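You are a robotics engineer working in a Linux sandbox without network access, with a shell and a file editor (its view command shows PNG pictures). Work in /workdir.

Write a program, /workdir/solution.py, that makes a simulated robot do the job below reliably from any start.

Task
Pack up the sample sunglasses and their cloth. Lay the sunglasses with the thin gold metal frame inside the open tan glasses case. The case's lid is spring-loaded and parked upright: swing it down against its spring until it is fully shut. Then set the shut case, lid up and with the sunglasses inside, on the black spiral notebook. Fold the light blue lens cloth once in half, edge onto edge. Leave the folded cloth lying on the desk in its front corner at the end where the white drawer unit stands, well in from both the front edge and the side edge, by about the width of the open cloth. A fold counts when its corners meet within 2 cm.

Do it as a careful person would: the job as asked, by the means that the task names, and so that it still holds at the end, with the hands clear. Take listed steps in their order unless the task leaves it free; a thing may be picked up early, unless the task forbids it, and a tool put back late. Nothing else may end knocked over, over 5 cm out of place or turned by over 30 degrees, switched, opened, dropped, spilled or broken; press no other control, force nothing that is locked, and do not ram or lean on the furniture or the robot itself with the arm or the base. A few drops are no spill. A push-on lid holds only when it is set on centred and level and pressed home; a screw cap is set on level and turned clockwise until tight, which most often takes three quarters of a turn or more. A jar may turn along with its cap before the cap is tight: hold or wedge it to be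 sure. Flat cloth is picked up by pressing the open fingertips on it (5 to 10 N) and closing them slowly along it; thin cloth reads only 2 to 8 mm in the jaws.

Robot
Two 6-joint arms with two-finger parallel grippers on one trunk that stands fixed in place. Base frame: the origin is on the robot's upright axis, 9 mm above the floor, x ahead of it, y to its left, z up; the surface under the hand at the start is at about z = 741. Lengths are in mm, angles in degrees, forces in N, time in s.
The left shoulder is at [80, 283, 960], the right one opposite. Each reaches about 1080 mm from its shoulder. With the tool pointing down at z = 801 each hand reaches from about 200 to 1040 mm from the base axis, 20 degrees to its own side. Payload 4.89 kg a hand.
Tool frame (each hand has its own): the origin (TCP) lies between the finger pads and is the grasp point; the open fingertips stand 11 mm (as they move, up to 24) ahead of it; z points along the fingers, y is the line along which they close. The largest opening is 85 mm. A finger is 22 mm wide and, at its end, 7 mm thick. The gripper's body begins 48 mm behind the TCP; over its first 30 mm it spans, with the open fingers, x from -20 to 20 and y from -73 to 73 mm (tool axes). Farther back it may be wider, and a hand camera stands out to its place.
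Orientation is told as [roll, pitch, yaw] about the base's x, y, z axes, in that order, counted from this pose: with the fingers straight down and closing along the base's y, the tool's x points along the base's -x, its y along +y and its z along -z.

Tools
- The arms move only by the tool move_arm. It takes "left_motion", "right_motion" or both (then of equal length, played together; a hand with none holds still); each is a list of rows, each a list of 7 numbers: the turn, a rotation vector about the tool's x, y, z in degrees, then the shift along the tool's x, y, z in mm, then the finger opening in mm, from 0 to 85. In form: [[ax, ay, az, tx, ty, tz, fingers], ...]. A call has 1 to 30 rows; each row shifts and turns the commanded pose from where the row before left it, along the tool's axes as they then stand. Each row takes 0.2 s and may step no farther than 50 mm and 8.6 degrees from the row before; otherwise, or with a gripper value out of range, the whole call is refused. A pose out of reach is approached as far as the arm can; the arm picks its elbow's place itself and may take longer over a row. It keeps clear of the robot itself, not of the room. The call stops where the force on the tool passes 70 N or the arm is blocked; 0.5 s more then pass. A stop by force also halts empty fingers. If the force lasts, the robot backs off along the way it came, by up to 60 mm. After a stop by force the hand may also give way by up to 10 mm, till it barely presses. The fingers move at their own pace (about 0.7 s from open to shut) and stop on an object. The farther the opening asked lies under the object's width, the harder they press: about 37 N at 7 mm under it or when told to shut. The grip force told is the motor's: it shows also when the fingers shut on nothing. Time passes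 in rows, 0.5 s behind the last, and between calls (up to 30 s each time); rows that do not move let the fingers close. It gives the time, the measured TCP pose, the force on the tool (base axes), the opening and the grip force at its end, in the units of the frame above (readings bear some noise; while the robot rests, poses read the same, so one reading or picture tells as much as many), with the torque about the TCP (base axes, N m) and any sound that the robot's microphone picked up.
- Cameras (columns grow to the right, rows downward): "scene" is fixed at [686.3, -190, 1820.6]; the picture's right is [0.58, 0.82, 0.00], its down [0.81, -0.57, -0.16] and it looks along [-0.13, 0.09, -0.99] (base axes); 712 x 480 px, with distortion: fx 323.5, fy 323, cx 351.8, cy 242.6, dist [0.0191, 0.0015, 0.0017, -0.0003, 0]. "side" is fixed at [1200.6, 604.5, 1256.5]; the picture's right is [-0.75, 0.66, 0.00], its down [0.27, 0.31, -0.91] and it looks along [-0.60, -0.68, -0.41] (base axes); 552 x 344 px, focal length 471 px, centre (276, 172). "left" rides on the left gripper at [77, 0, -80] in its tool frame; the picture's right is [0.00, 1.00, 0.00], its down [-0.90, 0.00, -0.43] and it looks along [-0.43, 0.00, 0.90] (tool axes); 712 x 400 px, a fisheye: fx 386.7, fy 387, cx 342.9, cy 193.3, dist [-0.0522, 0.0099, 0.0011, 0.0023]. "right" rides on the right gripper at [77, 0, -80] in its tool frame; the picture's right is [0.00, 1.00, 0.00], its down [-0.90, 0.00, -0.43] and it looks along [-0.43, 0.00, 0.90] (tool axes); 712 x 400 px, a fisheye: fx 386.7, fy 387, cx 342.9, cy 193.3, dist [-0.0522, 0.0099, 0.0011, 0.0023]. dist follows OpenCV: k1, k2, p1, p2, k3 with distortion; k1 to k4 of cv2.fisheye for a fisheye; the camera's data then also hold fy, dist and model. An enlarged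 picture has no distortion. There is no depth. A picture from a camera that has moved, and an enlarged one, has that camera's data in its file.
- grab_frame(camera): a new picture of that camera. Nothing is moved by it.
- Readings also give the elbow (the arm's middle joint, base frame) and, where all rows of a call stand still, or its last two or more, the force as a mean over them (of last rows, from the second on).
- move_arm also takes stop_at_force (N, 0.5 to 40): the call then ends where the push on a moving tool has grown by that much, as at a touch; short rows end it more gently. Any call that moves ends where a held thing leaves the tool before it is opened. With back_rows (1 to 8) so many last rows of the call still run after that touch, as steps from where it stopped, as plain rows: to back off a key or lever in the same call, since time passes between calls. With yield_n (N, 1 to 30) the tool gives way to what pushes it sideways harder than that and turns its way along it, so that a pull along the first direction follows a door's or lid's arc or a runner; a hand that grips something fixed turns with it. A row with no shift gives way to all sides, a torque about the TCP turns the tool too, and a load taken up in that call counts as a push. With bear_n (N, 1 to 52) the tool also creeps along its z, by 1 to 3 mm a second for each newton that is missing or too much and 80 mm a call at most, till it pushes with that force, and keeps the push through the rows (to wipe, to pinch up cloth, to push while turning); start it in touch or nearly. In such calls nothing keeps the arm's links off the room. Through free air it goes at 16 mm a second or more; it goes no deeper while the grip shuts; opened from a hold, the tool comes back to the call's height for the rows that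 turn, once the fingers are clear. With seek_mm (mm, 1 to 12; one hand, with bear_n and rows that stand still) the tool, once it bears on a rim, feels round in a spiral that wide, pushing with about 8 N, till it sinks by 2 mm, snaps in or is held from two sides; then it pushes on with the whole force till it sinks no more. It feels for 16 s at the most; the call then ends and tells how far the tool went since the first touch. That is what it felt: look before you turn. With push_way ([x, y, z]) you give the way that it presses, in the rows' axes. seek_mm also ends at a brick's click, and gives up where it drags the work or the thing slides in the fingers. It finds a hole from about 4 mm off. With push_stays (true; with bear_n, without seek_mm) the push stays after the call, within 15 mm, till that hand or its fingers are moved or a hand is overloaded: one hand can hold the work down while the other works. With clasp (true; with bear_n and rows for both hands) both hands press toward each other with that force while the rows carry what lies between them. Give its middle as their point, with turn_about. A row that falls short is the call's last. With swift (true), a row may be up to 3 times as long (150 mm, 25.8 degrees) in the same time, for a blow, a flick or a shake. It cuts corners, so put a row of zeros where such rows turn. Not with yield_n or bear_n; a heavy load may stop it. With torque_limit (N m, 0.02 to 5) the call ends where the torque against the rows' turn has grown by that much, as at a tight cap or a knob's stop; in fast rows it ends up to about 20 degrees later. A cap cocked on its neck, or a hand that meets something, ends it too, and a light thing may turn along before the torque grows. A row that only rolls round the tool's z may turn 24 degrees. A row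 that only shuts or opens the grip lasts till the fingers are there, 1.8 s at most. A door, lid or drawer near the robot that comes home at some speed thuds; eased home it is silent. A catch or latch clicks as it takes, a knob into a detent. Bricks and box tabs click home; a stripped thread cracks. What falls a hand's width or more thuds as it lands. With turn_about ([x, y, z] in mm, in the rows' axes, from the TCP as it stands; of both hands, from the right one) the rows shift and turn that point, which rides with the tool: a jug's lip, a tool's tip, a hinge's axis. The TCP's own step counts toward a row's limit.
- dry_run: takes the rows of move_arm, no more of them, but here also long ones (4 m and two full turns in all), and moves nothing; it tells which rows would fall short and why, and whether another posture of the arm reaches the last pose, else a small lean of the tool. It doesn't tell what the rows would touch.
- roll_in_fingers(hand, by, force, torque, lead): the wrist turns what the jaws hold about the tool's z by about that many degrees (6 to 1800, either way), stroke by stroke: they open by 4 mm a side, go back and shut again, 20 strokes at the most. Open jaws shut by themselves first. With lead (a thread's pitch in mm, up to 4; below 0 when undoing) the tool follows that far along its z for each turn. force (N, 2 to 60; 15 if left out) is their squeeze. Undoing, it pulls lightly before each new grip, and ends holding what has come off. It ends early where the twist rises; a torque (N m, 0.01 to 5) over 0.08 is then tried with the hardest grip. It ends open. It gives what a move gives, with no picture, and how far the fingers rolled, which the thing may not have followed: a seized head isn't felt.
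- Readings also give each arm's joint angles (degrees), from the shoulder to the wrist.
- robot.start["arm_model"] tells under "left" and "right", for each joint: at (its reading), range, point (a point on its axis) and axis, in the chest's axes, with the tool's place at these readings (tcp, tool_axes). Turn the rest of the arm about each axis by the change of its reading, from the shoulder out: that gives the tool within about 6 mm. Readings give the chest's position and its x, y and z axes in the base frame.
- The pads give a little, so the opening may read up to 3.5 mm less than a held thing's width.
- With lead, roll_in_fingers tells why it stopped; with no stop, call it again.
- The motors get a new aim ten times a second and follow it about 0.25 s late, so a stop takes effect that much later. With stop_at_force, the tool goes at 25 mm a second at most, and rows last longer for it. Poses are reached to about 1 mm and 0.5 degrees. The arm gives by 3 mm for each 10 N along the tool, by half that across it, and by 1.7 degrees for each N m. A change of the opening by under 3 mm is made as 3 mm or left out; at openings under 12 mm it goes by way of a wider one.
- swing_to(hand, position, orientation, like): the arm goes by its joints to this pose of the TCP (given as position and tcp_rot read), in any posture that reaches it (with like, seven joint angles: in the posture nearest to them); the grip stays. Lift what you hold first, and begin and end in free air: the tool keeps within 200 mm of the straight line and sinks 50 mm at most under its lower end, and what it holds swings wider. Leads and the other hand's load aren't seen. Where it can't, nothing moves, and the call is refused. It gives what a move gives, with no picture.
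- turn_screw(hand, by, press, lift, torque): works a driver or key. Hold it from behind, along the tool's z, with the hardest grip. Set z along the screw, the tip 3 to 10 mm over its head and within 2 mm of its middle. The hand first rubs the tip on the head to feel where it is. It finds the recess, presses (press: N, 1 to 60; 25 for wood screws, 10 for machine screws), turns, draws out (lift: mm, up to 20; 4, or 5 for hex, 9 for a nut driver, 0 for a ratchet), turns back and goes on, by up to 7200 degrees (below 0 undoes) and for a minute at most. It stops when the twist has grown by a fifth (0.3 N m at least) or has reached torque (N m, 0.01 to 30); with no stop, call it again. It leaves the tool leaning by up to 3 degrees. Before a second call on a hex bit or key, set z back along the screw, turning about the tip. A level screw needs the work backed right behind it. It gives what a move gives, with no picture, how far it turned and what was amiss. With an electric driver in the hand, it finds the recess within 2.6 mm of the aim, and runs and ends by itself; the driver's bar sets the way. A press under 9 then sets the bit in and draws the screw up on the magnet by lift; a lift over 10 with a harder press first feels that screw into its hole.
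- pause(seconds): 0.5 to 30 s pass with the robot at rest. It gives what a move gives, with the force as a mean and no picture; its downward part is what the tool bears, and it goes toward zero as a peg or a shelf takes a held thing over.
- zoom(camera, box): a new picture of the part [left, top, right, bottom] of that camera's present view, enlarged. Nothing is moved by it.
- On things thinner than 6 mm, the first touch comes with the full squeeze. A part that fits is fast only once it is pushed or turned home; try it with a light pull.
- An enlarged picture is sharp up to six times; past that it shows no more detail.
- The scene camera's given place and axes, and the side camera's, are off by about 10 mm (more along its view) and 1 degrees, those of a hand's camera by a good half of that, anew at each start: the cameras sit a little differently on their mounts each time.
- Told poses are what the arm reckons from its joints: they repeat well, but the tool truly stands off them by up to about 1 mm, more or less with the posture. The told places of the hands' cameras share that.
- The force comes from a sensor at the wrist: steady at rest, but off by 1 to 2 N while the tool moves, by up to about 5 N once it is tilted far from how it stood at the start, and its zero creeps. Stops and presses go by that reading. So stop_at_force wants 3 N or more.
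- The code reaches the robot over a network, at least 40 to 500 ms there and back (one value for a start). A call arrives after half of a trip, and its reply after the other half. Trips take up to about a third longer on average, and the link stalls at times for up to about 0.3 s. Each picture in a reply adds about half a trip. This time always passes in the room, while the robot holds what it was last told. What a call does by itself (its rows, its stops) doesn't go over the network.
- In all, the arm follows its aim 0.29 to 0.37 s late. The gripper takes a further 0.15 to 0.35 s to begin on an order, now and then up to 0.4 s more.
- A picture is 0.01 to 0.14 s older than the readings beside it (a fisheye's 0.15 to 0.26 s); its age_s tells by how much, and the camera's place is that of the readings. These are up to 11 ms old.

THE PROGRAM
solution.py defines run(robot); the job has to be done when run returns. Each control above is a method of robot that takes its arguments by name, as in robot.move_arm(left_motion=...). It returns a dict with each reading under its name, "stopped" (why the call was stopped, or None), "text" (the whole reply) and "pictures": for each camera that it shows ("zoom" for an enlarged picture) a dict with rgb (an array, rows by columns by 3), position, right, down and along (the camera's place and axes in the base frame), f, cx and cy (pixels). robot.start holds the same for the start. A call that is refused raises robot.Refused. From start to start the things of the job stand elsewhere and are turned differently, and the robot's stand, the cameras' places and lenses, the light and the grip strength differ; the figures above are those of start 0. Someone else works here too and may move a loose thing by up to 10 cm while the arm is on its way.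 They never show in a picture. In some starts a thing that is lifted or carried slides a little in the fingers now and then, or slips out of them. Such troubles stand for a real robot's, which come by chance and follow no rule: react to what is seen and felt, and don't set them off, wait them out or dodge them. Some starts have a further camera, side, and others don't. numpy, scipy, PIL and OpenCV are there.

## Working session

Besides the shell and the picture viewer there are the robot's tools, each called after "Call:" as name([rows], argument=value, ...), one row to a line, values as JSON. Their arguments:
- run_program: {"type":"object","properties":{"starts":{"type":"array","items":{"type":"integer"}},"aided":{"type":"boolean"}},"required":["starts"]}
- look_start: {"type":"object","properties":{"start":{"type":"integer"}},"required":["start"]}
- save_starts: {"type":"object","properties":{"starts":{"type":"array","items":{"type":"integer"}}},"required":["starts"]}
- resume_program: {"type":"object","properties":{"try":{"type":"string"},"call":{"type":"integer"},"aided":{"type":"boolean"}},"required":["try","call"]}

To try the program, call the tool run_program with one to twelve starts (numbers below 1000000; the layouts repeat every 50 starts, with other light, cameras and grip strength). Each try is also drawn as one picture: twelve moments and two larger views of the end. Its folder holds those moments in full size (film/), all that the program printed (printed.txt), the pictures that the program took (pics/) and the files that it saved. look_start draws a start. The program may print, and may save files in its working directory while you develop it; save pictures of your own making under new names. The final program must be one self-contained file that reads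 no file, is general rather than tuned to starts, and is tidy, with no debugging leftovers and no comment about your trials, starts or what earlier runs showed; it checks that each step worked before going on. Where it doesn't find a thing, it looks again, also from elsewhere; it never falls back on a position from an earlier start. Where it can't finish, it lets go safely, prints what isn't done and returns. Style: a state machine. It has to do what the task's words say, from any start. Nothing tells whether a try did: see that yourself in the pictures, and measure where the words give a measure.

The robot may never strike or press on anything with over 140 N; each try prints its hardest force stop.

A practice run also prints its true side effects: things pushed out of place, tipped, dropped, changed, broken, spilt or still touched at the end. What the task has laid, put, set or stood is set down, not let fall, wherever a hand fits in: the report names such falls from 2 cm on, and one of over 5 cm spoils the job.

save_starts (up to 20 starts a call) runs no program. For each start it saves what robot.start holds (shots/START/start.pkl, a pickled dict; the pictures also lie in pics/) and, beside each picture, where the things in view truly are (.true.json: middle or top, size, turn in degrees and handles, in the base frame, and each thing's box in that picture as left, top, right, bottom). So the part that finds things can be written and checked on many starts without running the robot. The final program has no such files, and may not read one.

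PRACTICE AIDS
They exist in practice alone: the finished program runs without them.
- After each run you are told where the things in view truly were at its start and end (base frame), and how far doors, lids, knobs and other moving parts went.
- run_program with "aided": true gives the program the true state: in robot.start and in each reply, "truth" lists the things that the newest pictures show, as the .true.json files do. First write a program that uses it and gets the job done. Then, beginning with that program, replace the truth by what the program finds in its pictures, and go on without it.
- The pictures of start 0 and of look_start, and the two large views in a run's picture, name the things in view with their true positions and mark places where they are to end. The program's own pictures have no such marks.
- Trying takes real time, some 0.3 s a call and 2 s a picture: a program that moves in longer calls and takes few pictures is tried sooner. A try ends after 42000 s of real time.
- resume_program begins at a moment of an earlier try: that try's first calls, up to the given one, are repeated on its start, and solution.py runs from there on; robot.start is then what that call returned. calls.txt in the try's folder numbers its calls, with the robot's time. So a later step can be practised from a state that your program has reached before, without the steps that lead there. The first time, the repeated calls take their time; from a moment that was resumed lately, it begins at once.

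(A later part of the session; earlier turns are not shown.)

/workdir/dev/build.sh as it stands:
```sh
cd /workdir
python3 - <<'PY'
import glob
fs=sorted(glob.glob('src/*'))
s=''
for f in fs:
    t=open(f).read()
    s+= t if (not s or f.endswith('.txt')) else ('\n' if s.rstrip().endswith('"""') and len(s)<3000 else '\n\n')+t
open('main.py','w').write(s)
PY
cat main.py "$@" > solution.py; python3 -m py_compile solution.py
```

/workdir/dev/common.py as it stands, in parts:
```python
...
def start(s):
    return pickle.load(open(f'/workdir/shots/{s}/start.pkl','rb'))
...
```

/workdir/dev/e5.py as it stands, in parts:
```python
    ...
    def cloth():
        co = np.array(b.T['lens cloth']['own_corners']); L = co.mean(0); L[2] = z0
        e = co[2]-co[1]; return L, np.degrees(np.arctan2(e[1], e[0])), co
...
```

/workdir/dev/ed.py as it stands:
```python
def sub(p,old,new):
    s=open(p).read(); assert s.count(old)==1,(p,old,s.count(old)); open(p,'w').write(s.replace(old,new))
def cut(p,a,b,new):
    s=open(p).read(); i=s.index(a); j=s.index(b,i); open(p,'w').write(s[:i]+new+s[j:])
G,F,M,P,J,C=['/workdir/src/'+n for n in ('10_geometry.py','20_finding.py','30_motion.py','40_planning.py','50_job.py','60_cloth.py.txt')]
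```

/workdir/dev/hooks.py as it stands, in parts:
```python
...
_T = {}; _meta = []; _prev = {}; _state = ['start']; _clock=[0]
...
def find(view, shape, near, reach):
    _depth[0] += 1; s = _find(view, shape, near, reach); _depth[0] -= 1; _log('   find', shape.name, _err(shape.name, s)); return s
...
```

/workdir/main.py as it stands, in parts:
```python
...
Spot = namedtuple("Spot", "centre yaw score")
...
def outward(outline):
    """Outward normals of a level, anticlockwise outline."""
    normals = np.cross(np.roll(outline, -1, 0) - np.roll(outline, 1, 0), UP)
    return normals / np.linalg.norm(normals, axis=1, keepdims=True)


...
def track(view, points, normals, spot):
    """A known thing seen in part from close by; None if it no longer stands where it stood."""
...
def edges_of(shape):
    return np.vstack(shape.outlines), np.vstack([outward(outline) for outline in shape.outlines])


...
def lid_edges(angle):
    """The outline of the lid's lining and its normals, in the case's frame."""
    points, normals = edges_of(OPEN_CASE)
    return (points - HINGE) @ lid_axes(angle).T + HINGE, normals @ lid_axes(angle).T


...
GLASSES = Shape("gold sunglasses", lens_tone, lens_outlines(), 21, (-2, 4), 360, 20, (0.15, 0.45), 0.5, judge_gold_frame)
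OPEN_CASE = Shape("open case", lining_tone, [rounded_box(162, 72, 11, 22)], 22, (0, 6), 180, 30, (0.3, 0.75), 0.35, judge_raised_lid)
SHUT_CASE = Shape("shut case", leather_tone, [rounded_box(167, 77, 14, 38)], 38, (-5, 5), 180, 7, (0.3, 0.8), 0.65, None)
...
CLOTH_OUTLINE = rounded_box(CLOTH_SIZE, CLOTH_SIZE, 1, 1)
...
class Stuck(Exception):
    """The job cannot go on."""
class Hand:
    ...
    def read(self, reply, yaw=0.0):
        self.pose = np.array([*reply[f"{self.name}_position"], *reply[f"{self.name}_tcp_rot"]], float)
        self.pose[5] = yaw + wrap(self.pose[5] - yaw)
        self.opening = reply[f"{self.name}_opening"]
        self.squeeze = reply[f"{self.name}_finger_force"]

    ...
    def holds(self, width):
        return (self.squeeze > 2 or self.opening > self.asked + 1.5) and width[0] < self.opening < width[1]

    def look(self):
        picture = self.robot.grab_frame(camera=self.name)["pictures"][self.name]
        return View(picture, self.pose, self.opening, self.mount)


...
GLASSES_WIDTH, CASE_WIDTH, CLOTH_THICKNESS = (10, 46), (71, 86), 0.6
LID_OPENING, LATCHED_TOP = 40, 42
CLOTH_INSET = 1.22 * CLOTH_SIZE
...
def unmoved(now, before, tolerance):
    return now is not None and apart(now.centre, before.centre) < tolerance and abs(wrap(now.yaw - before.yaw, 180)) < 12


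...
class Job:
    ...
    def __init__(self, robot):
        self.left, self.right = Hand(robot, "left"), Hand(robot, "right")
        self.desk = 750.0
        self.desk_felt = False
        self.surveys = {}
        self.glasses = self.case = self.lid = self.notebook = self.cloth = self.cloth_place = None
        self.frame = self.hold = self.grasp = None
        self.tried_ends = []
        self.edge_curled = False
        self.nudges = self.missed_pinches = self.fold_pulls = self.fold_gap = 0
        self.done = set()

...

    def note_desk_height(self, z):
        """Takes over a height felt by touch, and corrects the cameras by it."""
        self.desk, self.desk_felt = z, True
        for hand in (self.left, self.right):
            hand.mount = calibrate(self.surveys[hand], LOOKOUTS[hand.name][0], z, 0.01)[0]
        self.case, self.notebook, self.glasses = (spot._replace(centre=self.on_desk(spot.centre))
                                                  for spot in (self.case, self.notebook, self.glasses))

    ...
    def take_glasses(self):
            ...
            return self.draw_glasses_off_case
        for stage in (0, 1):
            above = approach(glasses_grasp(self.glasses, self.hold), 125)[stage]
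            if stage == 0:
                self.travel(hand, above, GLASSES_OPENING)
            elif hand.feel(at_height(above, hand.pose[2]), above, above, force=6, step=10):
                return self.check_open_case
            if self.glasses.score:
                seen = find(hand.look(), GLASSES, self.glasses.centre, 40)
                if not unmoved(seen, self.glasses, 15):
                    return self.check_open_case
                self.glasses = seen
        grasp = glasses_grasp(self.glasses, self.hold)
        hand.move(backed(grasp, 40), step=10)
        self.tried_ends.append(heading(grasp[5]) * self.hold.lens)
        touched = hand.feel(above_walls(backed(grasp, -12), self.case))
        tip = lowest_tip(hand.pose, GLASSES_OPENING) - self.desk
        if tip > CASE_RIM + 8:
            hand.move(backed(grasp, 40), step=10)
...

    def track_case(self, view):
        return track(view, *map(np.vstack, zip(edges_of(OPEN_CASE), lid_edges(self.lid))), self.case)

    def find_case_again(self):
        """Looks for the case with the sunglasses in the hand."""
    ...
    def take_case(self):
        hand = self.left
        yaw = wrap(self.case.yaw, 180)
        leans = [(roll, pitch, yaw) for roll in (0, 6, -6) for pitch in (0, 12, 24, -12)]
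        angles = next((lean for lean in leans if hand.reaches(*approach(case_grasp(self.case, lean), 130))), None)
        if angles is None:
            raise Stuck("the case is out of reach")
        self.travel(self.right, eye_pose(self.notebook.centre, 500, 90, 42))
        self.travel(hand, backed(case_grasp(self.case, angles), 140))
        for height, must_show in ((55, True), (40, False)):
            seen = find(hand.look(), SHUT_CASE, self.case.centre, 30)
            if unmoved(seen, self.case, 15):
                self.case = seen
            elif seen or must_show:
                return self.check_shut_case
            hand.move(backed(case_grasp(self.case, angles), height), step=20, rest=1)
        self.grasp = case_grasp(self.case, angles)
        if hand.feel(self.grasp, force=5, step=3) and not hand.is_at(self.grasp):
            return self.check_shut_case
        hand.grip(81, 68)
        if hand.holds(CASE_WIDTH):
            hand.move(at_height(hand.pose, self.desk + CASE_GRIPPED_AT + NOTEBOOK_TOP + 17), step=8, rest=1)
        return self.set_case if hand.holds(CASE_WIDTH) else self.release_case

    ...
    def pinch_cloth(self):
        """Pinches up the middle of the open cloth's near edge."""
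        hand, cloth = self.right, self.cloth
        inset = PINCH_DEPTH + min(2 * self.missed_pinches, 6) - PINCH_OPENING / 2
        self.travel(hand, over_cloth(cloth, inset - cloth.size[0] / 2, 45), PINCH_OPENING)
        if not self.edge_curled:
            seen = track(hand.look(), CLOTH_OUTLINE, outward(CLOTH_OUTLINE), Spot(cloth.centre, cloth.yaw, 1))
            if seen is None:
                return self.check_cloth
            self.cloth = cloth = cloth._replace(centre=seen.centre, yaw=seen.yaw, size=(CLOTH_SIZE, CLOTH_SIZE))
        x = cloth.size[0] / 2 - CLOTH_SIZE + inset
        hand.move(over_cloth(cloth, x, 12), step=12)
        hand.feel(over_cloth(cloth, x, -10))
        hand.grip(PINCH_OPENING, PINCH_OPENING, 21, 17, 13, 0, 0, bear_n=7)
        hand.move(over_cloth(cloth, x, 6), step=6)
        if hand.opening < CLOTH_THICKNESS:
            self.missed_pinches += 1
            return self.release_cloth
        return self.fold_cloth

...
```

```bash
cd /workdir && cat > /tmp/e.py <<'EOF'
exec(open('dev/ed.py').read())
sub(J,'''    def track_case(self, view):
        return track(view, *map(np.vstack, zip(edges_of(OPEN_CASE), lid_edges(self.lid))), self.case)
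''','''    def track_case(self, view):
        lining, normals = map(np.vstack, zip(edges_of(OPEN_CASE), lid_edges(self.lid)))
        return self.confirmed(track(view, lining + RIM_WIDTH / 2 * normals, normals, self.case), self.case)
''')
sub(J,'LID_OPENING, LATCHED_TOP = 40, 42','LID_OPENING, LATCHED_TOP, RIM_WIDTH = 40, 42, 2.4')
sub(J,'self.frame = self.hold = self.grasp = None','self.frame = self.hold = self.grasp = self.doubted = None')
sub(J,'''    def note_desk_height(''','''    def confirmed(self, seen, spot):
        """A thing's place after a close look; None if it has to be looked for anew. A place found twice holds."""
        if unmoved(seen, spot, 15):
            return seen
        found_twice, self.doubted = unmoved(self.doubted, spot, 7), spot
        return spot if found_twice else None

    def note_desk_height(''')
sub(J,'''                seen = find(hand.look(), GLASSES, self.glasses.centre, 40)
                if not unmoved(seen, self.glasses, 15):
''','''                seen = self.confirmed(find(hand.look(), GLASSES, self.glasses.centre, 40), self.glasses)
                if seen is None:
''')
sub(J,'''        for height, must_show in ((55, True), (40, False)):
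            seen = find(hand.look(), SHUT_CASE, self.case.centre, 30)
            if unmoved(seen, self.case, 15):
                self.case = seen
            elif seen or must_show:
                return self.check_shut_case
''','''        for height in (55, 40):
            seen = self.confirmed(find(hand.look(), SHUT_CASE, self.case.centre, 30), self.case)
            if seen is None:
                return self.check_shut_case
            self.case = seen
''')
sub(C,'''            seen = track(hand.look(), CLOTH_OUTLINE, outward(CLOTH_OUTLINE), Spot(cloth.centre, cloth.yaw, 1))
''','''            spot = Spot(cloth.centre, cloth.yaw, 1)
            seen = self.confirmed(track(hand.look(), CLOTH_OUTLINE, outward(CLOTH_OUTLINE), spot), spot)
''')
EOF
python3 /tmp/e.py; bash dev/build.sh dev/hooks.py; grep -h -A12 "STATE take_case" runs/039*/log.txt runs/037*/log.txt | grep "find shut" | awk '{$1=$2=$3=""; print}' | head -40
```

```text
   [569. 245.7 746. ] 17.4 score 0.97
   [570.6 246.7 746. ] 17.1 score 0.91
   [548.7 207.4 750.6] 38.2 score 0.97
   [550.2 209.2 750.6] 38.6 score 0.95
   [565.6 187. 743.5] 42.9 score 0.94
   [566.9 188.6 743.5] 43.0 score 0.97
   [569.2 278.4 752.8] 50.5 score 0.88
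   [570.6 280.8 752.8] 50.8 score 0.93
   [477.8 390.8 750.9] 20.1 score 0.97
   [481. 391.9 750.9] 20.6 score 0.96
   [349.2 279.2 748.7] 20.0 score 0.96
   [351.2 280.9 748.7] 19.9 score 0.94
   [494.1 408.6 751.4] 22.2 score 0.94
   [494.9 409.2 751.4] 21.9 score 0.89
   [569.8 243.7 746.9] 17.1 score 0.97
   [572.5 244.5 746.9] 17.1 score 0.84
   [599.4 303.8 745.2] 21.0 score 0.99
   [599.9 304.7 745.2] 20.7 score 0.85
   [531.4 217.1 746.8] 55.0 score 0.77
   [532.4 218.6 746.8] 54.8 score 0.96
   [520.3 259.4 755.6] 43.8 score 0.89
   [521.3 261.2 755.6] 44.4 score 0.92
   [516. 345.6 748.1] 38.1 score 0.94
   [516.3 346.5 748.1] 38.5 score 0.93
   [507. 210.3 744.2] 70.0 score 0.91
   [507.6 211.9 744.2] 69.8 score 0.87
   [539.7 283.3 750.2] 45.3 score 0.90
   [540.5 284.6 750.2] 45.5 score 0.97
   [535. 490.5 748. ] 45.6 score 0.91
   [537.5 493.3 748. ] 45.8 score 0.97
   [505.2 393.4 759.8] 76.7 score 0.94
   [505.4 394.4 759.8] 76.8 score 0.94
   [495. 408.2 758.7] 19.8 score 0.94
   [495.8 409.1 758.7] 19.5 score 0.93
```

```bash
cd /workdir && cat dev/moved.py; cat > dev/stuck.py <<'EOF'

def _redirect(job,state):
    k=int(abs(job.left.robot.start['left_position'][0])*10)%3
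    which={0:job.lay_glasses,1:job.set_case,2:job.fold_cloth}[_K.get(round(_T['notebook']['yaw']),k)]
    if state==which: raise Stuck('of a test')
    return state
_K={102:0,5:1,2:2}
EOF
bash dev/build.sh dev/hooks.py dev/stuck.py
```

```text
_seen = Counter(); _rng = [None]
def _shift(s, what):
    if _rng[0] is None: _rng[0] = np.random.default_rng(int(abs(_job[0].left.mount[0]) * 1e4))
    r = _rng[0]; d = heading(r.uniform(0, 360)) * r.choice([20, 40, 60, 80, 100]); a = r.uniform(-15, 15)
    _log('   CORRUPT', what, d, round(a))
    return s._replace(centre=s.centre + d, yaw=s.yaw + a)
_ch = Job.choose_hold
def _ch2(self):
    _seen['ch'] += 1
    if _seen['ch'] == 1: self.glasses = _shift(self.glasses, 'glasses')
    return _ch(self)
Job.choose_hold = _ch2
def _redirect(job, state):
    if state is None: return None
    n = state.__name__; _seen[n] += 1; k = _seen[n]
    if (n, k) in (('take_glasses', 2), ('shut_lid', 1), ('take_case', 1)): job.case = _shift(job.case, 'case')
    if (n, k) == ('take_case', 2): job.notebook = _shift(job.notebook, 'notebook')
    if (n, k) == ('pinch_cloth', 1): job.cloth = _shift(job.cloth, 'cloth')
    return state
```

Call:
run_program(starts=[529,533,518], aided=true)

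```text
start 529: the program ran to its end; ended at 67 s after 35 calls; force stops 0; side effects: none; picture: runs/049_start529/film.png
truly, at the start (base frame, mm): gold sunglasses middle [297.0, 285.0, 761.0], turned 97.0 degrees; tan case top [483.0, 315.0, 747.0], turned -125.0 degrees; tan case lid middle [533.0, 280.0, 803.0], turned to 100.0 degrees (shut 0.0, open 100.0); tan glasses case middle [483.0, 315.0, 756.0], turned -125.0 degrees; notebook middle [434.0, 114.0, 751.0], turned 102.0 degrees; lens cloth middle [490.0, -114.0, 745.0], its own corners [[404.0, -51.0, 745.0], [427.0, -200.0, 745.0], [575.0, -176.0, 745.0], [552.0, -28.0, 745.0]], 100% lying open; desk right corner top [490.0, -119.0, 745.0], turned -85.0 degrees; caliper slide middle [680.0, -34.0, 748.0], slid to 0.0 (shut 0.0, open 150.0); caliper middle [683.0, -101.0, 747.0], turned -85.0 degrees; eraser middle [674.0, 73.0, 751.0], turned -15.0 degrees; black felt pen cap middle [717.0, 225.0, 751.0], turned -115.0 degrees; black felt pen middle [832.0, 582.0, 750.0], turned -44.0 degrees; ruler roller middle [827.0, 339.0, 754.0], turned to 0.1 degrees (shut 0.0, open 360.0); rolling ruler middle [845.0, 351.0, 755.0], turned -56.0 degrees; sunglasses sketch middle [810.0, 683.0, 745.0], its own corners [[634.0, 699.0, 745.0], [750.0, 517.0, 745.0], [986.0, 666.0, 745.0], [871.0, 849.0, 745.0]], 100% lying open; sports frame study sheet middle [895.0, 397.0, 745.0], its own corners [[743.0, 488.0, 746.0], [769.0, 273.0, 745.0], [1046.0, 307.0, 745.0], [1020.0, 522.0, 745.0]], 100% lying open
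truly, at the end (base frame, mm): gold sunglasses middle [296.0, 284.0, 761.0], turned 98.0 degrees; tan case top [483.0, 315.0, 747.0], turned -125.0 degrees; tan case lid middle [533.0, 280.0, 803.0], turned to 100.0 degrees (shut 0.0, open 100.0); tan glasses case middle [483.0, 315.0, 756.0], turned -125.0 degrees; notebook middle [434.0, 114.0, 751.0], turned 102.0 degrees; lens cloth middle [490.0, -114.0, 745.0], its own corners [[404.0, -51.0, 745.0], [427.0, -200.0, 745.0], [575.0, -176.0, 745.0], [552.0, -28.0, 745.0]], 100% lying open; desk right corner top [490.0, -119.0, 745.0], turned -85.0 degrees; gold sunglasses inner arm middle [286.0, 269.0, 752.0], turned to -0.0 degrees (shut 0.0, open 86.0); gold sunglasses outer arm middle [280.0, 294.0, 747.0], turned to 1.3 degrees (shut 0.0, open 86.0)
truly, parts that move: tan case lid turns from 0 (shut) to 100 (open) degrees: 100 at the start, 100 to 100 on the way, 100 at the end; caliper slide slides from 0 (shut) to 150 (open) mm: 0 at the start, 0 to 0 on the way, 0 at the end; ruler roller turns from 0 (shut) to 360 (open) degrees: 0.1 at the start, 0.1 to 0.1 on the way, 0.1 at the end; gold sunglasses inner arm turns from 0 (shut) to 86 (open) degrees: -0 at the start, -0 to -0 on the way, -0 at the end; gold sunglasses outer arm turns from 0 (shut) to 86 (open) degrees: 1.2 at the start, 1.2 to 1.4 on the way, 1.3 at the end
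Stopped because of a test. Not done: lay the sunglasses in the case; shut the lid; set the case on the notebook; fold the cloth and leave it in the desk's corner.

start 533: the program ran to its end; ended at 157 s after 69 calls; force stops 0; side effects: none; picture: runs/049_start533/film.png
truly, at the start (base frame, mm): gold sunglasses middle [307.0, 159.0, 763.0], turned -80.0 degrees; tan case top [437.0, 350.0, 749.0], turned -103.0 degrees; tan case lid middle [497.0, 335.0, 805.0], turned to 100.0 degrees (shut 0.0, open 100.0); tan glasses case middle [437.0, 350.0, 757.0], turned -103.0 degrees; notebook middle [447.0, 19.0, 753.0], turned 5.0 degrees; lens cloth middle [493.0, -177.0, 747.0], its own corners [[407.0, -115.0, 747.0], [430.0, -263.0, 747.0], [579.0, -240.0, 747.0], [556.0, -92.0, 747.0]], 100% lying open; desk right corner top [493.0, -182.0, 746.0], turned -85.0 degrees; eraser middle [678.0, 8.0, 753.0], turned -15.0 degrees; caliper slide middle [684.0, -98.0, 750.0], slid to 0.0 (shut 0.0, open 150.0); caliper middle [687.0, -165.0, 749.0], turned -85.0 degrees; black felt pen cap middle [721.0, 161.0, 753.0], turned -115.0 degrees; gold sunglasses outer arm middle [322.0, 149.0, 749.0], turned to 1.2 degrees (shut 0.0, open 86.0); gold sunglasses inner arm middle [316.0, 174.0, 754.0], turned to -0.0 degrees (shut 0.0, open 86.0); black felt pen middle [837.0, 517.0, 752.0], turned -44.0 degrees; ruler roller middle [832.0, 274.0, 756.0], turned to 0.1 degrees (shut 0.0, open 360.0); rolling ruler middle [849.0, 286.0, 757.0], turned -56.0 degrees
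truly, at the end (base frame, mm): gold sunglasses middle [455.0, 347.0, 765.0], turned 80.0 degrees; tan case top [447.0, 347.0, 749.0], turned -105.0 degrees; tan case lid middle [447.0, 347.0, 784.0], turned to -0.0 degrees (shut 0.0, open 100.0); tan glasses case middle [447.0, 347.0, 757.0], turned -105.0 degrees; notebook middle [447.0, 19.0, 753.0], turned 5.0 degrees; lens cloth middle [493.0, -177.0, 747.0], its own corners [[407.0, -115.0, 747.0], [430.0, -263.0, 747.0], [579.0, -240.0, 747.0], [556.0, -92.0, 747.0]], 100% lying open; desk right corner top [493.0, -182.0, 746.0], turned -85.0 degrees; gold sunglasses inner arm middle [442.0, 336.0, 756.0], turned to -0.0 degrees (shut 0.0, open 86.0); gold sunglasses outer arm middle [444.0, 361.0, 752.0], turned to 1.3 degrees (shut 0.0, open 86.0); black felt pen cap middle [721.0, 161.0, 753.0], turned -115.0 degrees; caliper middle [687.0, -165.0, 749.0], turned -85.0 degrees; caliper slide middle [684.0, -98.0, 750.0], slid to 0.0 (shut 0.0, open 150.0); ruler roller middle [832.0, 274.0, 756.0], turned to 0.1 degrees (shut 0.0, open 360.0); rolling ruler middle [849.0, 286.0, 757.0], turned -56.0 degrees
truly, parts that move: tan case lid turns from 0 (shut) to 100 (open) degrees: 100 at the start, -0 to 100 on the way, -0 at the end; caliper slide slides from 0 (shut) to 150 (open) mm: 0 at the start, 0 to 0 on the way, 0 at the end; gold sunglasses outer arm turns from 0 (shut) to 86 (open) degrees: 1.2 at the start, 1.2 to 1.5 on the way, 1.3 at the end; gold sunglasses inner arm turns from 0 (shut) to 86 (open) degrees: -0 at the start, -0 to -0 on the way, -0 at the end; ruler roller turns from 0 (shut) to 360 (open) degrees: 0.1 at the start, 0.1 to 0.1 on the way, 0.1 at the end
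Stopped because of a test. Not done: set the case on the notebook; fold the cloth and leave it in the desk's corner.

start 518: the program ran to its end; ended at 499 s after 258 calls; force stops 0; side effects: none; picture: runs/049_start518/film.png
truly, at the start (base frame, mm): gold sunglasses middle [359.0, 366.0, 772.0], turned -105.0 degrees; tan case top [498.0, 203.0, 758.0], turned -148.0 degrees; tan case lid middle [531.0, 152.0, 814.0], turned to 100.0 degrees (shut 0.0, open 100.0); tan glasses case middle [498.0, 203.0, 766.0], turned -148.0 degrees; notebook middle [457.0, 7.0, 762.0], turned 2.0 degrees; lens cloth middle [494.0, -192.0, 756.0], its own corners [[411.0, -125.0, 756.0], [427.0, -274.0, 756.0], [576.0, -259.0, 756.0], [560.0, -110.0, 756.0]], 100% lying open; desk right corner top [494.0, -197.0, 755.0], turned -88.0 degrees; caliper slide middle [688.0, -122.0, 759.0], slid to 0.0 (shut 0.0, open 150.0); eraser middle [688.0, -15.0, 762.0], turned -18.0 degrees; caliper middle [688.0, -189.0, 758.0], turned -88.0 degrees; ruler roller middle [854.0, 243.0, 764.0], turned to 0.1 degrees (shut 0.0, open 360.0); black felt pen middle [872.0, 485.0, 761.0], turned -47.0 degrees; rolling ruler middle [872.0, 254.0, 766.0], turned -59.0 degrees; black felt pen cap middle [738.0, 135.0, 762.0], turned -118.0 degrees; gold sunglasses inner arm middle [374.0, 376.0, 763.0], turned to -0.0 degrees (shut 0.0, open 86.0); gold sunglasses outer arm middle [369.0, 351.0, 758.0], turned to 1.2 degrees (shut 0.0, open 86.0)
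truly, at the end (base frame, mm): gold sunglasses middle [454.0, 1.0, 787.0], turned 95.0 degrees; tan case top [459.0, 5.0, 771.0], turned 92.0 degrees; tan case lid middle [459.0, 5.0, 805.0], turned to -0.0 degrees (shut 0.0, open 100.0); tan glasses case middle [459.0, 5.0, 779.0], turned 92.0 degrees; notebook middle [457.0, 7.0, 762.0], turned 2.0 degrees; lens cloth middle [487.0, -193.0, 757.0], its own corners [[408.0, -129.0, 771.0], [422.0, -271.0, 772.0], [569.0, -260.0, 756.0], [554.0, -111.0, 756.0]], 98% lying open; desk right corner top [494.0, -197.0, 755.0], turned -88.0 degrees; gold sunglasses inner arm middle [444.0, -13.0, 778.0], turned to -0.0 degrees (shut 0.0, open 86.0); caliper middle [688.0, -189.0, 758.0], turned -88.0 degrees; caliper slide middle [688.0, -122.0, 759.0], slid to 0.0 (shut 0.0, open 150.0); eraser middle [688.0, -15.0, 762.0], turned -18.0 degrees
truly, parts that move: tan case lid turns from 0 (shut) to 100 (open) degrees: 100 at the start, -0 to 100 on the way, -0 at the end; caliper slide slides from 0 (shut) to 150 (open) mm: 0 at the start, 0 to 0 on the way, 0 at the end; ruler roller turns from 0 (shut) to 360 (open) degrees: 0.1 at the start, 0.1 to 0.1 on the way, 0.1 at the end; gold sunglasses inner arm turns from 0 (shut) to 86 (open) degrees: -0 at the start, -0 to -0 on the way, -0 at the end; gold sunglasses outer arm turns from 0 (shut) to 86 (open) degrees: 1.2 at the start, 1.2 to 1.5 on the way, 1.3 at the end
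Stopped because of a test. Not done: fold the cloth and leave it in the desk's corner.
```

```bash
cd /workdir && for d in runs/049*; do echo == $d; tail -12 $d/log.txt | cut -c1-200; cat $d/printed.txt; done
```

```text
== runs/049_start518
  482.7 r [424.6, -198.4, 791.3] [0.0, 0.4, 96.2] F [-0.8, 0.2, -0.5] open 25.2 0.1  
  485.0 r [424.8, -198.5, 780.5] [0.0, 0.3, 96.1] F [-1.0, -0.4, 0.3] open 25.2 0.0 {'stop_at_force': 3} stopped in row 8 (right hand): the force on the tool changed by as muc
  489.4 r [425.6, -198.6, 780.6] [-0.3, 0.0, 96.2] F [-1.0, 0.5, 7.0] open 1.5 35.6 {'bear_n': 7} 
      MOVED lens cloth [ 494. -192.  756.] [ 484. -193.  757.] None None 
  490.5 r [423.3, -198.7, 782.4] [0.2, 0.2, 95.7] F [-0.5, 0.2, -1.8] open 1.5 35.8  
      INHAND tan glasses case [  21.3 -395.3  276.6] -88 0
  491.7 l [479.8, 398.9, 1057.8] [0.3, -0.1, 0.0] F [0.3, -0.6, 0.0] open 85.2 0.1  
      INHAND tan glasses case [-199.2  -55.8    2.5] -4 0
  493.1 r [424.1, -198.6, 780.5] [0.2, 0.2, 95.7] F [-0.6, 0.6, 0.0] open 1.5 35.8 {'stop_at_force': 4} stopped in row 3 (right hand): the force on the tool changed by as muc
  495.3 r [423.0, -199.1, 780.9] [0.2, 0.2, 95.7] F [-0.8, 0.5, -0.2] open 13.5 0.0  
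      MOVED lens cloth [ 484. -193.  757.] [ 487. -193.  757.] None None 
  498.6 r [423.2, -200.7, 955.3] [0.2, 0.2, 95.7] F [-0.6, -0.4, -1.0] open 13.5 0.0  
Stopped because of a test. Not done: fold the cloth and leave it in the desk's corner.
== runs/049_start529
  56.1 l [299.8, 255.6, 772.2] [0.1, 0.0, 97.1] F [0.1, 1.1, -1.0] open 35.7 17.1  
      INHAND gold sunglasses [-28.8   1.2  11.2] 1 1
  58.1 l [299.5, 255.7, 807.9] [0.1, 0.0, 97.1] F [-0.6, 0.9, -0.4] open 35.7 17.0  
      MOVED gold sunglasses [297. 285. 761.] [295. 284. 797.] 98.0 1 
      INHAND gold sunglasses [-28.6   0.9  10.9] 1 1
      INHAND tan glasses case [ -36.2 -189.5   51.6] -42 0
  61.0 l [300.0, 255.6, 772.3] [0.1, 0.1, 97.1] F [-0.1, 0.6, -0.2] open 35.7 17.4 {'stop_at_force': 4} stopped in row 12 (left hand): the force on the tool changed by as muc
      MOVED gold sunglasses [295. 284. 797.] [296. 284. 761.] 98.0 1 
  62.9 l [299.9, 255.6, 772.3] [0.1, 0.1, 97.1] F [-0.2, 0.5, -0.8] open 48.3 0.0  
  66.1 l [299.1, 255.6, 944.9] [-0.2, 0.1, 97.1] F [-0.5, 1.2, -0.3] open 48.3 0.0  
      INHAND tan glasses case [ -2.  713.8 297. ] 55 0
  67.0 r [480.6, -399.8, 1050.5] [0.1, -0.1, 0.0] F [0.2, -0.2, 0.2] open 85.3 0.1  
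Stopped because of a test. Not done: lay the sunglasses in the case; shut the lid; set the case on the notebook; fold the cloth and leave it in the desk's corner.
== runs/049_start533
      MOVED tan case lid [447. 347. 784.] [446. 347. 813.] None None -0.0
      MOVED tan glasses case [447. 347. 757.] [446. 347. 787.] -105.0 0 
      INHAND tan glasses case [ 3.2  0.3 14.6] -0 0
      INHAND tan glasses case [ 3.2  0.3 14.6] -0 0
  150.4 l [448.0, 350.2, 771.9] [-0.2, 0.0, 75.2] F [0.1, -0.3, -0.4] open 76.8 17.3 {'stop_at_force': 4} stopped in row 10 (left hand): the force on the tool changed by as muc
      MOVED gold sunglasses [455. 347. 795.] [455. 347. 765.] 80.0 1 
      MOVED tan case lid [446. 347. 813.] [447. 347. 784.] None None -0.0
      MOVED tan glasses case [446. 347. 787.] [447. 347. 757.] -105.0 0 
  152.6 l [447.0, 349.9, 771.9] [-0.2, 0.0, 75.2] F [-0.4, -0.1, -0.3] open 85.1 0.0  
  155.9 l [447.1, 350.1, 947.3] [-0.2, 0.0, 75.2] F [-0.3, -0.2, -0.5] open 85.1 0.1  
      INHAND tan glasses case [-369.     3.3  527.8] -15 0
  157.1 r [448.2, -211.1, 1078.5] [0.2, -25.1, 89.6] F [-1.2, -1.2, -0.2] open 85.1 0.1  
Stopped because of a test. Not done: set the case on the notebook; fold the cloth and leave it in the desk's corner.
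```

```bash
cd /workdir && grep STATE runs/049_start533/log.txt | awk '{print $2}' | tr '\n' ' '; echo; grep STATE runs/049_start518/log.txt | awk '{print $2}' | tr '\n' ' '; echo; sed -n 18,110p runs/049_start518/log.txt | cut -c1-190
```

```text
survey check_open_case take_glasses lay_glasses free_left_hand check_open_case shut_lid press_lid_home check_shut_case take_case 
survey check_open_case take_glasses lay_glasses free_left_hand check_open_case shut_lid press_lid_home check_shut_case take_case set_case release_case check_shut_case take_case set_case release_case check_shut_case take_case set_case release_case check_shut_case take_case set_case release_case check_shut_case take_case set_case release_case check_shut_case take_case set_case release_case check_shut_case take_case set_case release_case check_shut_case take_case set_case release_case check_shut_case find_corner check_cloth pinch_cloth 
   find gold sunglasses [358.8 366.1 755.6] -105.1 score 1.00 err [-0.  -0.2 -0.1]
   find open case [498.5 203.3 755.6] -147.8 score 0.87 err [-0.6 -0.   0.2]
   find notebook [457.8   8.5 755.6] 91.4 score 0.61 err [ 1.4 -0.8 -0.6]
STATE check_open_case desk 755.6 None 
  35.3 l [547.6, 202.8, 976.7] [-0.1, 17.1, -0.4] F [-0.5, -0.2, 0.8] open 85.2 0.0  
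   pic 7
   find open case [498.5 203.3 755.6] -147.7 score 1.00 err [-0.6 -0.   0.3]
STATE take_glasses desk 755.6 100 
  38.5 l [409.3, 365.6, 976.2] [0.0, 17.1, 0.3] F [-0.3, -0.8, 0.8] open 85.2 0.0  
   pic 8
   find gold sunglasses [358.8 366.2 755.6] -105.1 score 0.99 err [-0.2 -0.2 -0.1]
  43.5 l [351.4, 337.8, 908.0] [-0.3, 0.2, 74.8] F [0.4, -0.1, 0.4] open 54.3 0.2  
   pic 9
   find gold sunglasses [359.  364.7 755.6] -104.4 score 0.91 err [1.2 0.3 0.6]
  48.8 l [352.1, 337.4, 822.4] [0.0, -0.1, 75.6] F [-0.2, 0.2, 0.5] open 54.3 0.0 {'stop_at_force': 6} 
   pic 10
   find gold sunglasses [359.2 363.9 755.6] -104.4 score 0.91 err [1.9 0.7 0.6]
  50.5 l [351.8, 336.0, 822.2] [0.0, -0.1, 75.6] F [0.0, 0.1, 0.4] open 54.3 0.0  
  56.5 l [352.0, 335.7, 775.8] [0.0, -0.1, 75.6] F [0.3, -0.6, 1.7] open 54.3 0.1 {'stop_at_force': 3} stopped in row 26 (left hand): the force on the tool changed by as muc
   cal (array([-4.1, -8.3, -6.4, -0.1, -0.2,  0.4]), np.float64(756.605075502914), 246) true z [755.0, 768.0]
   cal (array([-11.4,  -2.2,  13.9,  -0.1,  -0.2,  -0.4]), np.float64(756.6060492209465), 224) true z [755.0, 768.0]
  59.0 l [351.3, 336.5, 783.3] [0.0, -0.1, 75.6] F [0.0, 0.3, 0.1] open 54.3 0.1  
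  62.4 l [351.4, 336.5, 783.5] [0.0, -0.2, 75.6] F [0.0, 0.0, 0.3] open 34.5 16.7  
      INHAND gold sunglasses [-30.7  -1.   11.6] -1 1
  64.5 l [351.7, 336.5, 819.4] [0.0, -0.1, 75.6] F [0.1, 0.2, -0.6] open 34.5 17.3  
      MOVED gold sunglasses [359. 366. 772.] [360. 366. 807.] -105.0 1 
      INHAND gold sunglasses [-30.6  -0.7  12.5] -1 1
STATE lay_glasses desk 756.6 100 Hold(yaw=np.float64(74.89923328849855), roll=0, pitch=0, lens=-1, away=-1)
  69.2 l [470.0, 195.2, 821.6] [-10.0, 0.2, 32.4] F [0.0, 0.4, -0.6] open 34.5 17.1  
      MOVED gold sunglasses [360. 366. 807.] [498. 209. 810.] -148.0 11 
      INHAND gold sunglasses [-31.1  -1.3  11.9] -0 11
   pic 11
   fit 58 moved [-1.2 -0.1] -0.3 score 0.89
  70.8 l [470.7, 195.5, 818.1] [-10.0, -0.3, 31.9] F [0.0, 0.1, 0.0] open 34.5 16.8  
      MOVED gold sunglasses [498. 209. 810.] [499. 209. 807.] -149.0 11 
  75.3 l [473.8, 191.2, 787.1] [-9.9, -0.1, 31.9] F [0.6, 0.5, 0.5] open 34.5 21.5 {'stop_at_force': 3} stopped in row 19 (left hand): the force on the tool changed by as muc
      MOVED gold sunglasses [499. 209. 807.] [502. 204. 776.] -149.0 11 
STATE free_left_hand desk 756.6 100 
  77.5 l [473.8, 191.2, 787.1] [-9.9, -0.1, 31.9] F [0.2, 0.3, 0.4] open 45.3 0.2  
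  79.6 l [470.3, 196.1, 821.0] [-9.9, -0.1, 31.9] F [0.5, 0.0, -0.7] open 45.3 0.1  
  81.1 l [465.3, 203.8, 870.8] [-10.0, -0.1, 31.9] F [0.1, 0.3, -0.6] open 45.3 0.1  
STATE check_open_case desk 756.6 100 
  82.5 l [465.5, 204.1, 906.7] [-9.9, -0.1, 31.9] F [0.2, -0.1, -0.5] open 45.3 0.1  
  85.1 l [549.9, 203.9, 976.6] [-0.4, 17.2, 0.0] F [-1.1, -0.4, 0.4] open 85.2 0.2  
   pic 12
   find open case [497.9 204.9 756.6] -148.4 score 1.00 err [-0.7  0.6 -0.4]
   frame ('[503.2 206.1 756.6] 28.3 score 0.00 err [-2.   1.   0.3]', array([142.8,  40.8]), array([75.3, 23.1])) (1, [763.0, 785.0])
STATE shut_lid desk 756.6 100 
  88.8 l [532.1, 150.7, 904.9] [0.1, 0.2, -58.4] F [0.0, 0.0, 0.9] open 39.9 0.1  
   pic 13
   fit 120 moved [ 0.2 -1.2] -0.1 score 0.95
  90.6 l [530.8, 150.8, 889.3] [0.1, 0.2, -58.4] F [-0.2, -0.3, 0.5] open 39.9 0.0  
  93.1 l [530.8, 150.9, 876.8] [0.1, -0.2, -58.4] F [-0.1, -0.5, 1.6] open 39.9 0.0 {'stop_at_force': 3} stopped in row 9 (left hand): the force on the tool changed by as much
  99.7 l [494.4, 211.1, 871.0] [0.1, 0.0, -58.5] F [-0.6, -0.4, 1.6] open 39.9 0.1 {'bear_n': 5} 
      MOVED tan case lid [531. 152. 814.] [511. 184. 817.] None None 47.2
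  105.3 l [484.2, 226.3, 820.4] [-0.3, 0.0, -58.4] F [-0.9, -1.1, 2.4] open 39.9 0.1 {'stop_at_force': 8} stopped in row 24 (left hand): the force on the tool changed by as muc
      SOUND ['click'] True
      MOVED gold sunglasses [502. 204. 776.] [508. 196. 774.] -144.0 1 
      MOVED tan case lid [511. 184. 817.] [502. 198. 792.] None None -0.0
      MOVED tan glasses case [498. 203. 766.] [502. 198. 766.] -147.0 0 
STATE press_lid_home desk 756.6 100 
  106.7 l [484.0, 226.7, 828.0] [-0.4, 0.0, -58.4] F [0.2, -0.4, -0.1] open 39.9 0.1  
  108.7 l [484.2, 226.5, 820.5] [-0.4, 0.0, -58.4] F [0.0, -0.1, 0.9] open 39.9 0.0 {'stop_at_force': 3} stopped in row 6 (left hand): the force on the tool changed by as much
STATE check_shut_case desk 756.6 100 
  110.4 l [483.2, 225.9, 906.4] [-0.4, 0.0, -58.4] F [0.0, -0.2, -0.4] open 39.9 0.0  
  113.6 l [508.5, 8.7, 977.1] [0.3, 17.0, 0.0] F [-0.5, -0.1, 0.3] open 85.2 0.1  
   pic 14
   find shut case [501.  185.2 769.6] 34.4 score 0.82 err [ 7.8 10.2  1.4]
   find notebook [459.4   7.  756.6] 91.8 score 0.95 err [-0.1 -2.4 -0.2]
  116.8 l [546.7, 206.0, 976.9] [-0.1, 16.7, -0.2] F [-0.3, -1.1, 0.9] open 85.2 0.0  
   pic 15
   find shut case [504.7 197.5 756.6] 33.0 score 0.86 err [-2.   1.9 -0. ]
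   find shut case [502.2 191.9 769.6] 33.3 score 0.78 err [3.2 5.2 0.3]
STATE take_case desk 756.6 100 
  121.8 r [459.3, -224.0, 1088.0] [-0.1, -25.2, 90.0] F [-1.0, 0.4, -0.7] open 85.2 0.1  
  124.4 l [504.7, 197.4, 921.3] [0.1, 0.0, 33.3] F [0.3, 0.3, 0.5] open 85.2 0.0  
   pic 16
   find shut case [502.7 198.6 756.6] 32.5 score 0.88 err [-0.9 -0.1 -0.5]
  127.0 l [502.9, 197.9, 836.4] [-0.3, 0.2, 32.3] F [0.0, 0.2, 0.6] open 85.2 0.1  
   pic 17
   find shut case [503.6 198.8 756.6] 33.1 score 0.86 err [-1.7  0.2  0.1]
  128.9 l [503.6, 199.0, 821.1] [0.2, 0.2, 33.3] F [0.1, 0.2, 0.4] open 85.2 0.0  
  132.6 l [503.5, 198.8, 780.9] [0.2, -0.3, 33.3] F [0.2, 0.0, 0.6] open 85.2 0.1 {'stop_at_force': 5} 
  135.0 l [503.4, 198.8, 781.0] [0.2, -0.3, 33.3] F [0.2, -0.1, 0.5] open 77.1 35.4  
      INHAND tan glasses case [ 1.7  0.  15. ] -0 0
  136.9 l [503.4, 199.1, 810.6] [0.2, -0.3, 33.3] F [0.1, 0.0, -0.9] open 77.1 36.0  
      MOVED gold sunglasses [508. 196. 774.] [508. 197. 804.] -144.0 1 
      MOVED tan case lid [502. 198. 792.] [502. 199. 822.] None None 0.0
      MOVED tan glasses case [502. 198. 766.] [502. 199. 796.] -147.0 0 
      INHAND tan glasses case [ 1.3  0.6 14.6] -0 0
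STATE set_case desk 756.6 100 
  140.4 l [458.3, 7.2, 811.3] [-0.2, 0.1, 91.5] F [0.3, 0.5, -1.1] open 77.1 35.7  
      MOVED gold sunglasses [508. 197. 804.] [463.  10. 805.] -86.0 1 
```

```bash
cd /workdir && sed -n '108,$p' runs/049_start518/log.txt | grep -vE "MOVED (gold|tan case lid)|pic " | awk '/STATE set_case/,/STATE check_shut/' | cut -c1-200 | head -90
```

```text
STATE set_case desk 756.6 100 
  140.4 l [458.3, 7.2, 811.3] [-0.2, 0.1, 91.5] F [0.3, 0.5, -1.1] open 77.1 35.7  
      MOVED tan glasses case [502. 199. 796.] [458.   6. 797.] -89.0 0 
      INHAND tan glasses case [ 1.2  0.4 14.3] -0 0
   find notebook [459.  -21.2 756.6] 93.3 score 0.80 err [-28.2  -1.    1.3]
  142.8 l [459.5, -21.3, 811.8] [0.2, 0.2, 93.5] F [0.4, 0.3, -1.1] open 77.1 35.0  
      MOVED tan glasses case [458.   6. 797.] [459. -22. 797.] -87.0 0 
      INHAND tan glasses case [ 0.6  0.5 14.8] -0 0
   find notebook [458.4 -21.3 756.6] 93.8 score 0.65 err [-28.3  -0.4   1.8]
  146.5 l [459.8, -21.4, 793.9] [0.2, -0.2, 93.5] F [-0.1, -0.3, 1.3] open 77.1 35.2 {'stop_at_force': 6} stopped in row 12 (left hand): the force on the tool changed by as muc
      MOVED tan glasses case [459. -22. 797.] [460. -22. 780.] -87.0 0 
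STATE release_case desk 756.6 100 
  148.5 l [459.8, -21.4, 793.9] [0.2, -0.2, 93.5] F [-0.1, -0.4, 0.1] open 85.2 0.0  
  150.6 l [459.5, -21.1, 838.5] [0.2, -0.2, 93.5] F [0.3, -0.1, -0.6] open 85.2 0.1  
STATE check_shut_case desk 756.6 100 
STATE set_case desk 756.6 100 
  184.6 l [458.7, 6.5, 810.8] [-0.4, 0.1, 91.7] F [0.4, -0.5, -0.9] open 77.1 35.2  
      MOVED tan glasses case [459. -22. 796.] [459.   5. 796.] 92.0 0 
      INHAND tan glasses case [ 1.5 -0.2 14.8] 0 0
   find notebook [459.  -21.1 756.6] 93.3 score 0.80 err [-28.2  -1.    1.3]
  187.0 l [459.6, -20.8, 811.0] [0.1, 0.2, 93.3] F [0.0, 0.4, -1.1] open 77.1 35.6  
      MOVED tan glasses case [459.   5. 796.] [460. -23. 797.] 94.0 0 
      INHAND tan glasses case [ 2.2 -0.3 14. ] 1 0
   find notebook [458.5 -21.4 756.6] 94.1 score 0.65 err [-28.5  -0.5   2.1]
  190.4 l [459.9, -20.8, 794.2] [0.1, 0.2, 93.3] F [-0.2, 0.2, -0.8] open 77.1 35.6 {'stop_at_force': 6} stopped in row 11 (left hand): the force on the tool changed by as muc
      MOVED tan glasses case [460. -23. 797.] [460. -23. 780.] 94.0 0 
STATE release_case desk 756.6 100 
  192.6 l [459.8, -20.7, 793.9] [0.1, 0.1, 93.3] F [0.0, 0.0, 0.3] open 85.2 0.0  
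  194.8 l [459.4, -20.5, 838.7] [0.1, 0.1, 93.3] F [0.2, 0.0, -0.5] open 85.2 0.1  
STATE check_shut_case desk 756.6 100 
STATE set_case desk 756.6 100 
  228.2 l [459.9, 6.4, 811.0] [-0.1, 0.1, 91.3] F [0.0, -0.2, -1.0] open 76.8 35.2  
      MOVED tan glasses case [459. -23. 796.] [460.   5. 796.] -89.0 0 
      INHAND tan glasses case [ 1.4 -0.  15. ] -0 0
   find notebook [459.  -21.3 756.6] 93.2 score 0.78 err [-28.4  -1.    1.2]
  230.6 l [458.8, -21.2, 810.5] [0.0, 0.2, 93.1] F [0.0, 0.1, -1.3] open 76.8 35.1  
      MOVED tan glasses case [460.   5. 796.] [459. -23. 796.] -87.0 0 
      INHAND tan glasses case [ 1.8 -0.1 14.5] -0 0
   find notebook [458.6 -21.3 756.6] 94.7 score 0.64 err [-28.4  -0.6   2.7]
  234.2 l [459.0, -21.2, 793.8] [-0.4, -0.1, 93.2] F [-0.4, -0.7, 1.4] open 76.8 35.1 {'stop_at_force': 6} stopped in row 12 (left hand): the force on the tool changed by as muc
      MOVED tan glasses case [459. -23. 796.] [459. -22. 779.] -87.0 0 
STATE release_case desk 756.6 100 
  236.4 l [459.1, -21.1, 793.8] [0.0, 0.1, 93.2] F [0.4, -0.1, 0.4] open 85.2 0.0  
  238.6 l [458.9, -21.1, 839.1] [0.1, 0.1, 93.2] F [0.0, -0.3, -0.5] open 85.2 0.0  
STATE check_shut_case desk 756.6 100 
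STATE set_case desk 756.6 100 
  271.9 l [459.3, 6.6, 811.1] [-0.3, -0.1, 91.8] F [0.2, -0.5, -1.2] open 77.1 35.5  
      MOVED tan glasses case [459. -22. 797.] [459.   4. 797.] 92.0 0 
      INHAND tan glasses case [ 2.6  0.5 14.1] 0 0
   find notebook [459.2 -21.2 756.6] 93.2 score 0.80 err [-28.3  -1.2   1.2]
  274.3 l [458.4, -21.5, 810.9] [0.0, 0.0, 93.2] F [0.4, 0.4, -1.2] open 77.1 35.5  
      MOVED tan glasses case [459.   4. 797.] [458. -24. 797.] 94.0 0 
      INHAND tan glasses case [ 2.5  0.5 13.9] 1 0
   find notebook [458.4 -21.4 756.6] 94.6 score 0.65 err [-28.4  -0.4   2.6]
  277.8 l [458.8, -21.6, 793.8] [-0.1, -0.2, 93.2] F [0.5, -0.2, 0.2] open 77.1 35.7 {'stop_at_force': 6} stopped in row 11 (left hand): the force on the tool changed by as muc
      MOVED tan glasses case [458. -24. 797.] [459. -24. 780.] 94.0 0 
STATE release_case desk 756.6 100 
  280.0 l [458.7, -21.4, 794.3] [0.0, 0.2, 93.2] F [0.3, -0.3, 0.3] open 85.2 0.0  
  282.1 l [458.4, -21.2, 838.8] [0.0, 0.2, 93.2] F [0.2, 0.0, -0.7] open 85.2 0.0  
STATE check_shut_case desk 756.6 100 
STATE set_case desk 756.6 100 
  315.9 l [459.0, 6.7, 810.7] [0.3, 0.0, 91.5] F [0.4, -0.7, -1.5] open 77.1 36.1  
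      MOVED tan glasses case [458. -24. 796.] [459.   5. 796.] -88.0 0 
      INHAND tan glasses case [ 1.7 -0.  14.7] 0 0
   find notebook [459.  -21.2 756.6] 93.3 score 0.80 err [-28.3  -1.    1.3]
  318.4 l [458.9, -21.1, 810.9] [-0.4, 0.1, 93.5] F [0.1, 0.5, -0.9] open 77.1 35.5  
      MOVED tan glasses case [459.   5. 796.] [459. -22. 796.] -86.0 1 
      INHAND tan glasses case [ 0.9  0.1 14.9] 0 1
   find notebook [458.4 -21.2 756.6] 93.9 score 0.65 err [-28.3  -0.4   1.9]
  322.1 l [458.9, -21.2, 794.5] [-0.2, 0.1, 93.4] F [0.2, -0.6, 1.1] open 77.1 35.2 {'stop_at_force': 6} stopped in row 12 (left hand): the force on the tool changed by as muc
      MOVED tan glasses case [459. -22. 796.] [459. -22. 780.] -86.0 0 
STATE release_case desk 756.6 100 
  324.3 l [458.9, -21.2, 794.5] [-0.3, 0.1, 93.4] F [0.4, -0.1, 0.1] open 85.2 0.0  
  326.4 l [458.4, -21.2, 839.0] [-0.3, 0.1, 93.4] F [0.2, -0.6, -0.5] open 85.2 0.1  
STATE check_shut_case desk 756.6 100 
STATE set_case desk 756.6 100 
  360.2 l [458.6, 6.1, 810.7] [0.0, 0.2, 91.5] F [0.4, -0.6, -1.3] open 77.1 35.6  
      MOVED tan glasses case [458. -22. 796.] [459.   4. 796.] 92.0 0 
      INHAND tan glasses case [ 2.1 -0.3 14.7] 0 0
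   find notebook [459.1 -21.2 756.6] 93.4 score 0.80 err [-28.3  -1.1   1.4]
  362.6 l [458.8, -21.3, 810.9] [0.0, 0.2, 93.4] F [0.1, 0.2, -0.9] open 77.1 35.4  
      MOVED tan glasses case [459.   4. 796.] [459. -23. 796.] 94.0 0 
      INHAND tan glasses case [ 1.7 -0.1 14.9] 1 0
   find notebook [458.4 -21.3 756.6] 94.1 score 0.65 err [-28.3  -0.4   2.1]
  366.2 l [458.8, -21.1, 794.5] [0.2, 0.1, 93.4] F [0.6, -0.4, 0.6] open 77.1 35.5 {'stop_at_force': 6} stopped in row 11 (left hand): the force on the tool changed by as muc
      MOVED tan glasses case [459. -23. 796.] [459. -23. 779.] 94.0 0 
STATE release_case desk 756.6 100 
  368.2 l [458.8, -21.1, 794.5] [0.2, 0.1, 93.4] F [0.6, -0.5, 0.6] open 85.2 0.0  
  370.3 l [458.5, -20.9, 838.9] [0.2, 0.1, 93.4] F [0.3, 0.0, -0.3] open 85.2 0.1  
STATE check_shut_case desk 756.6 100 
```

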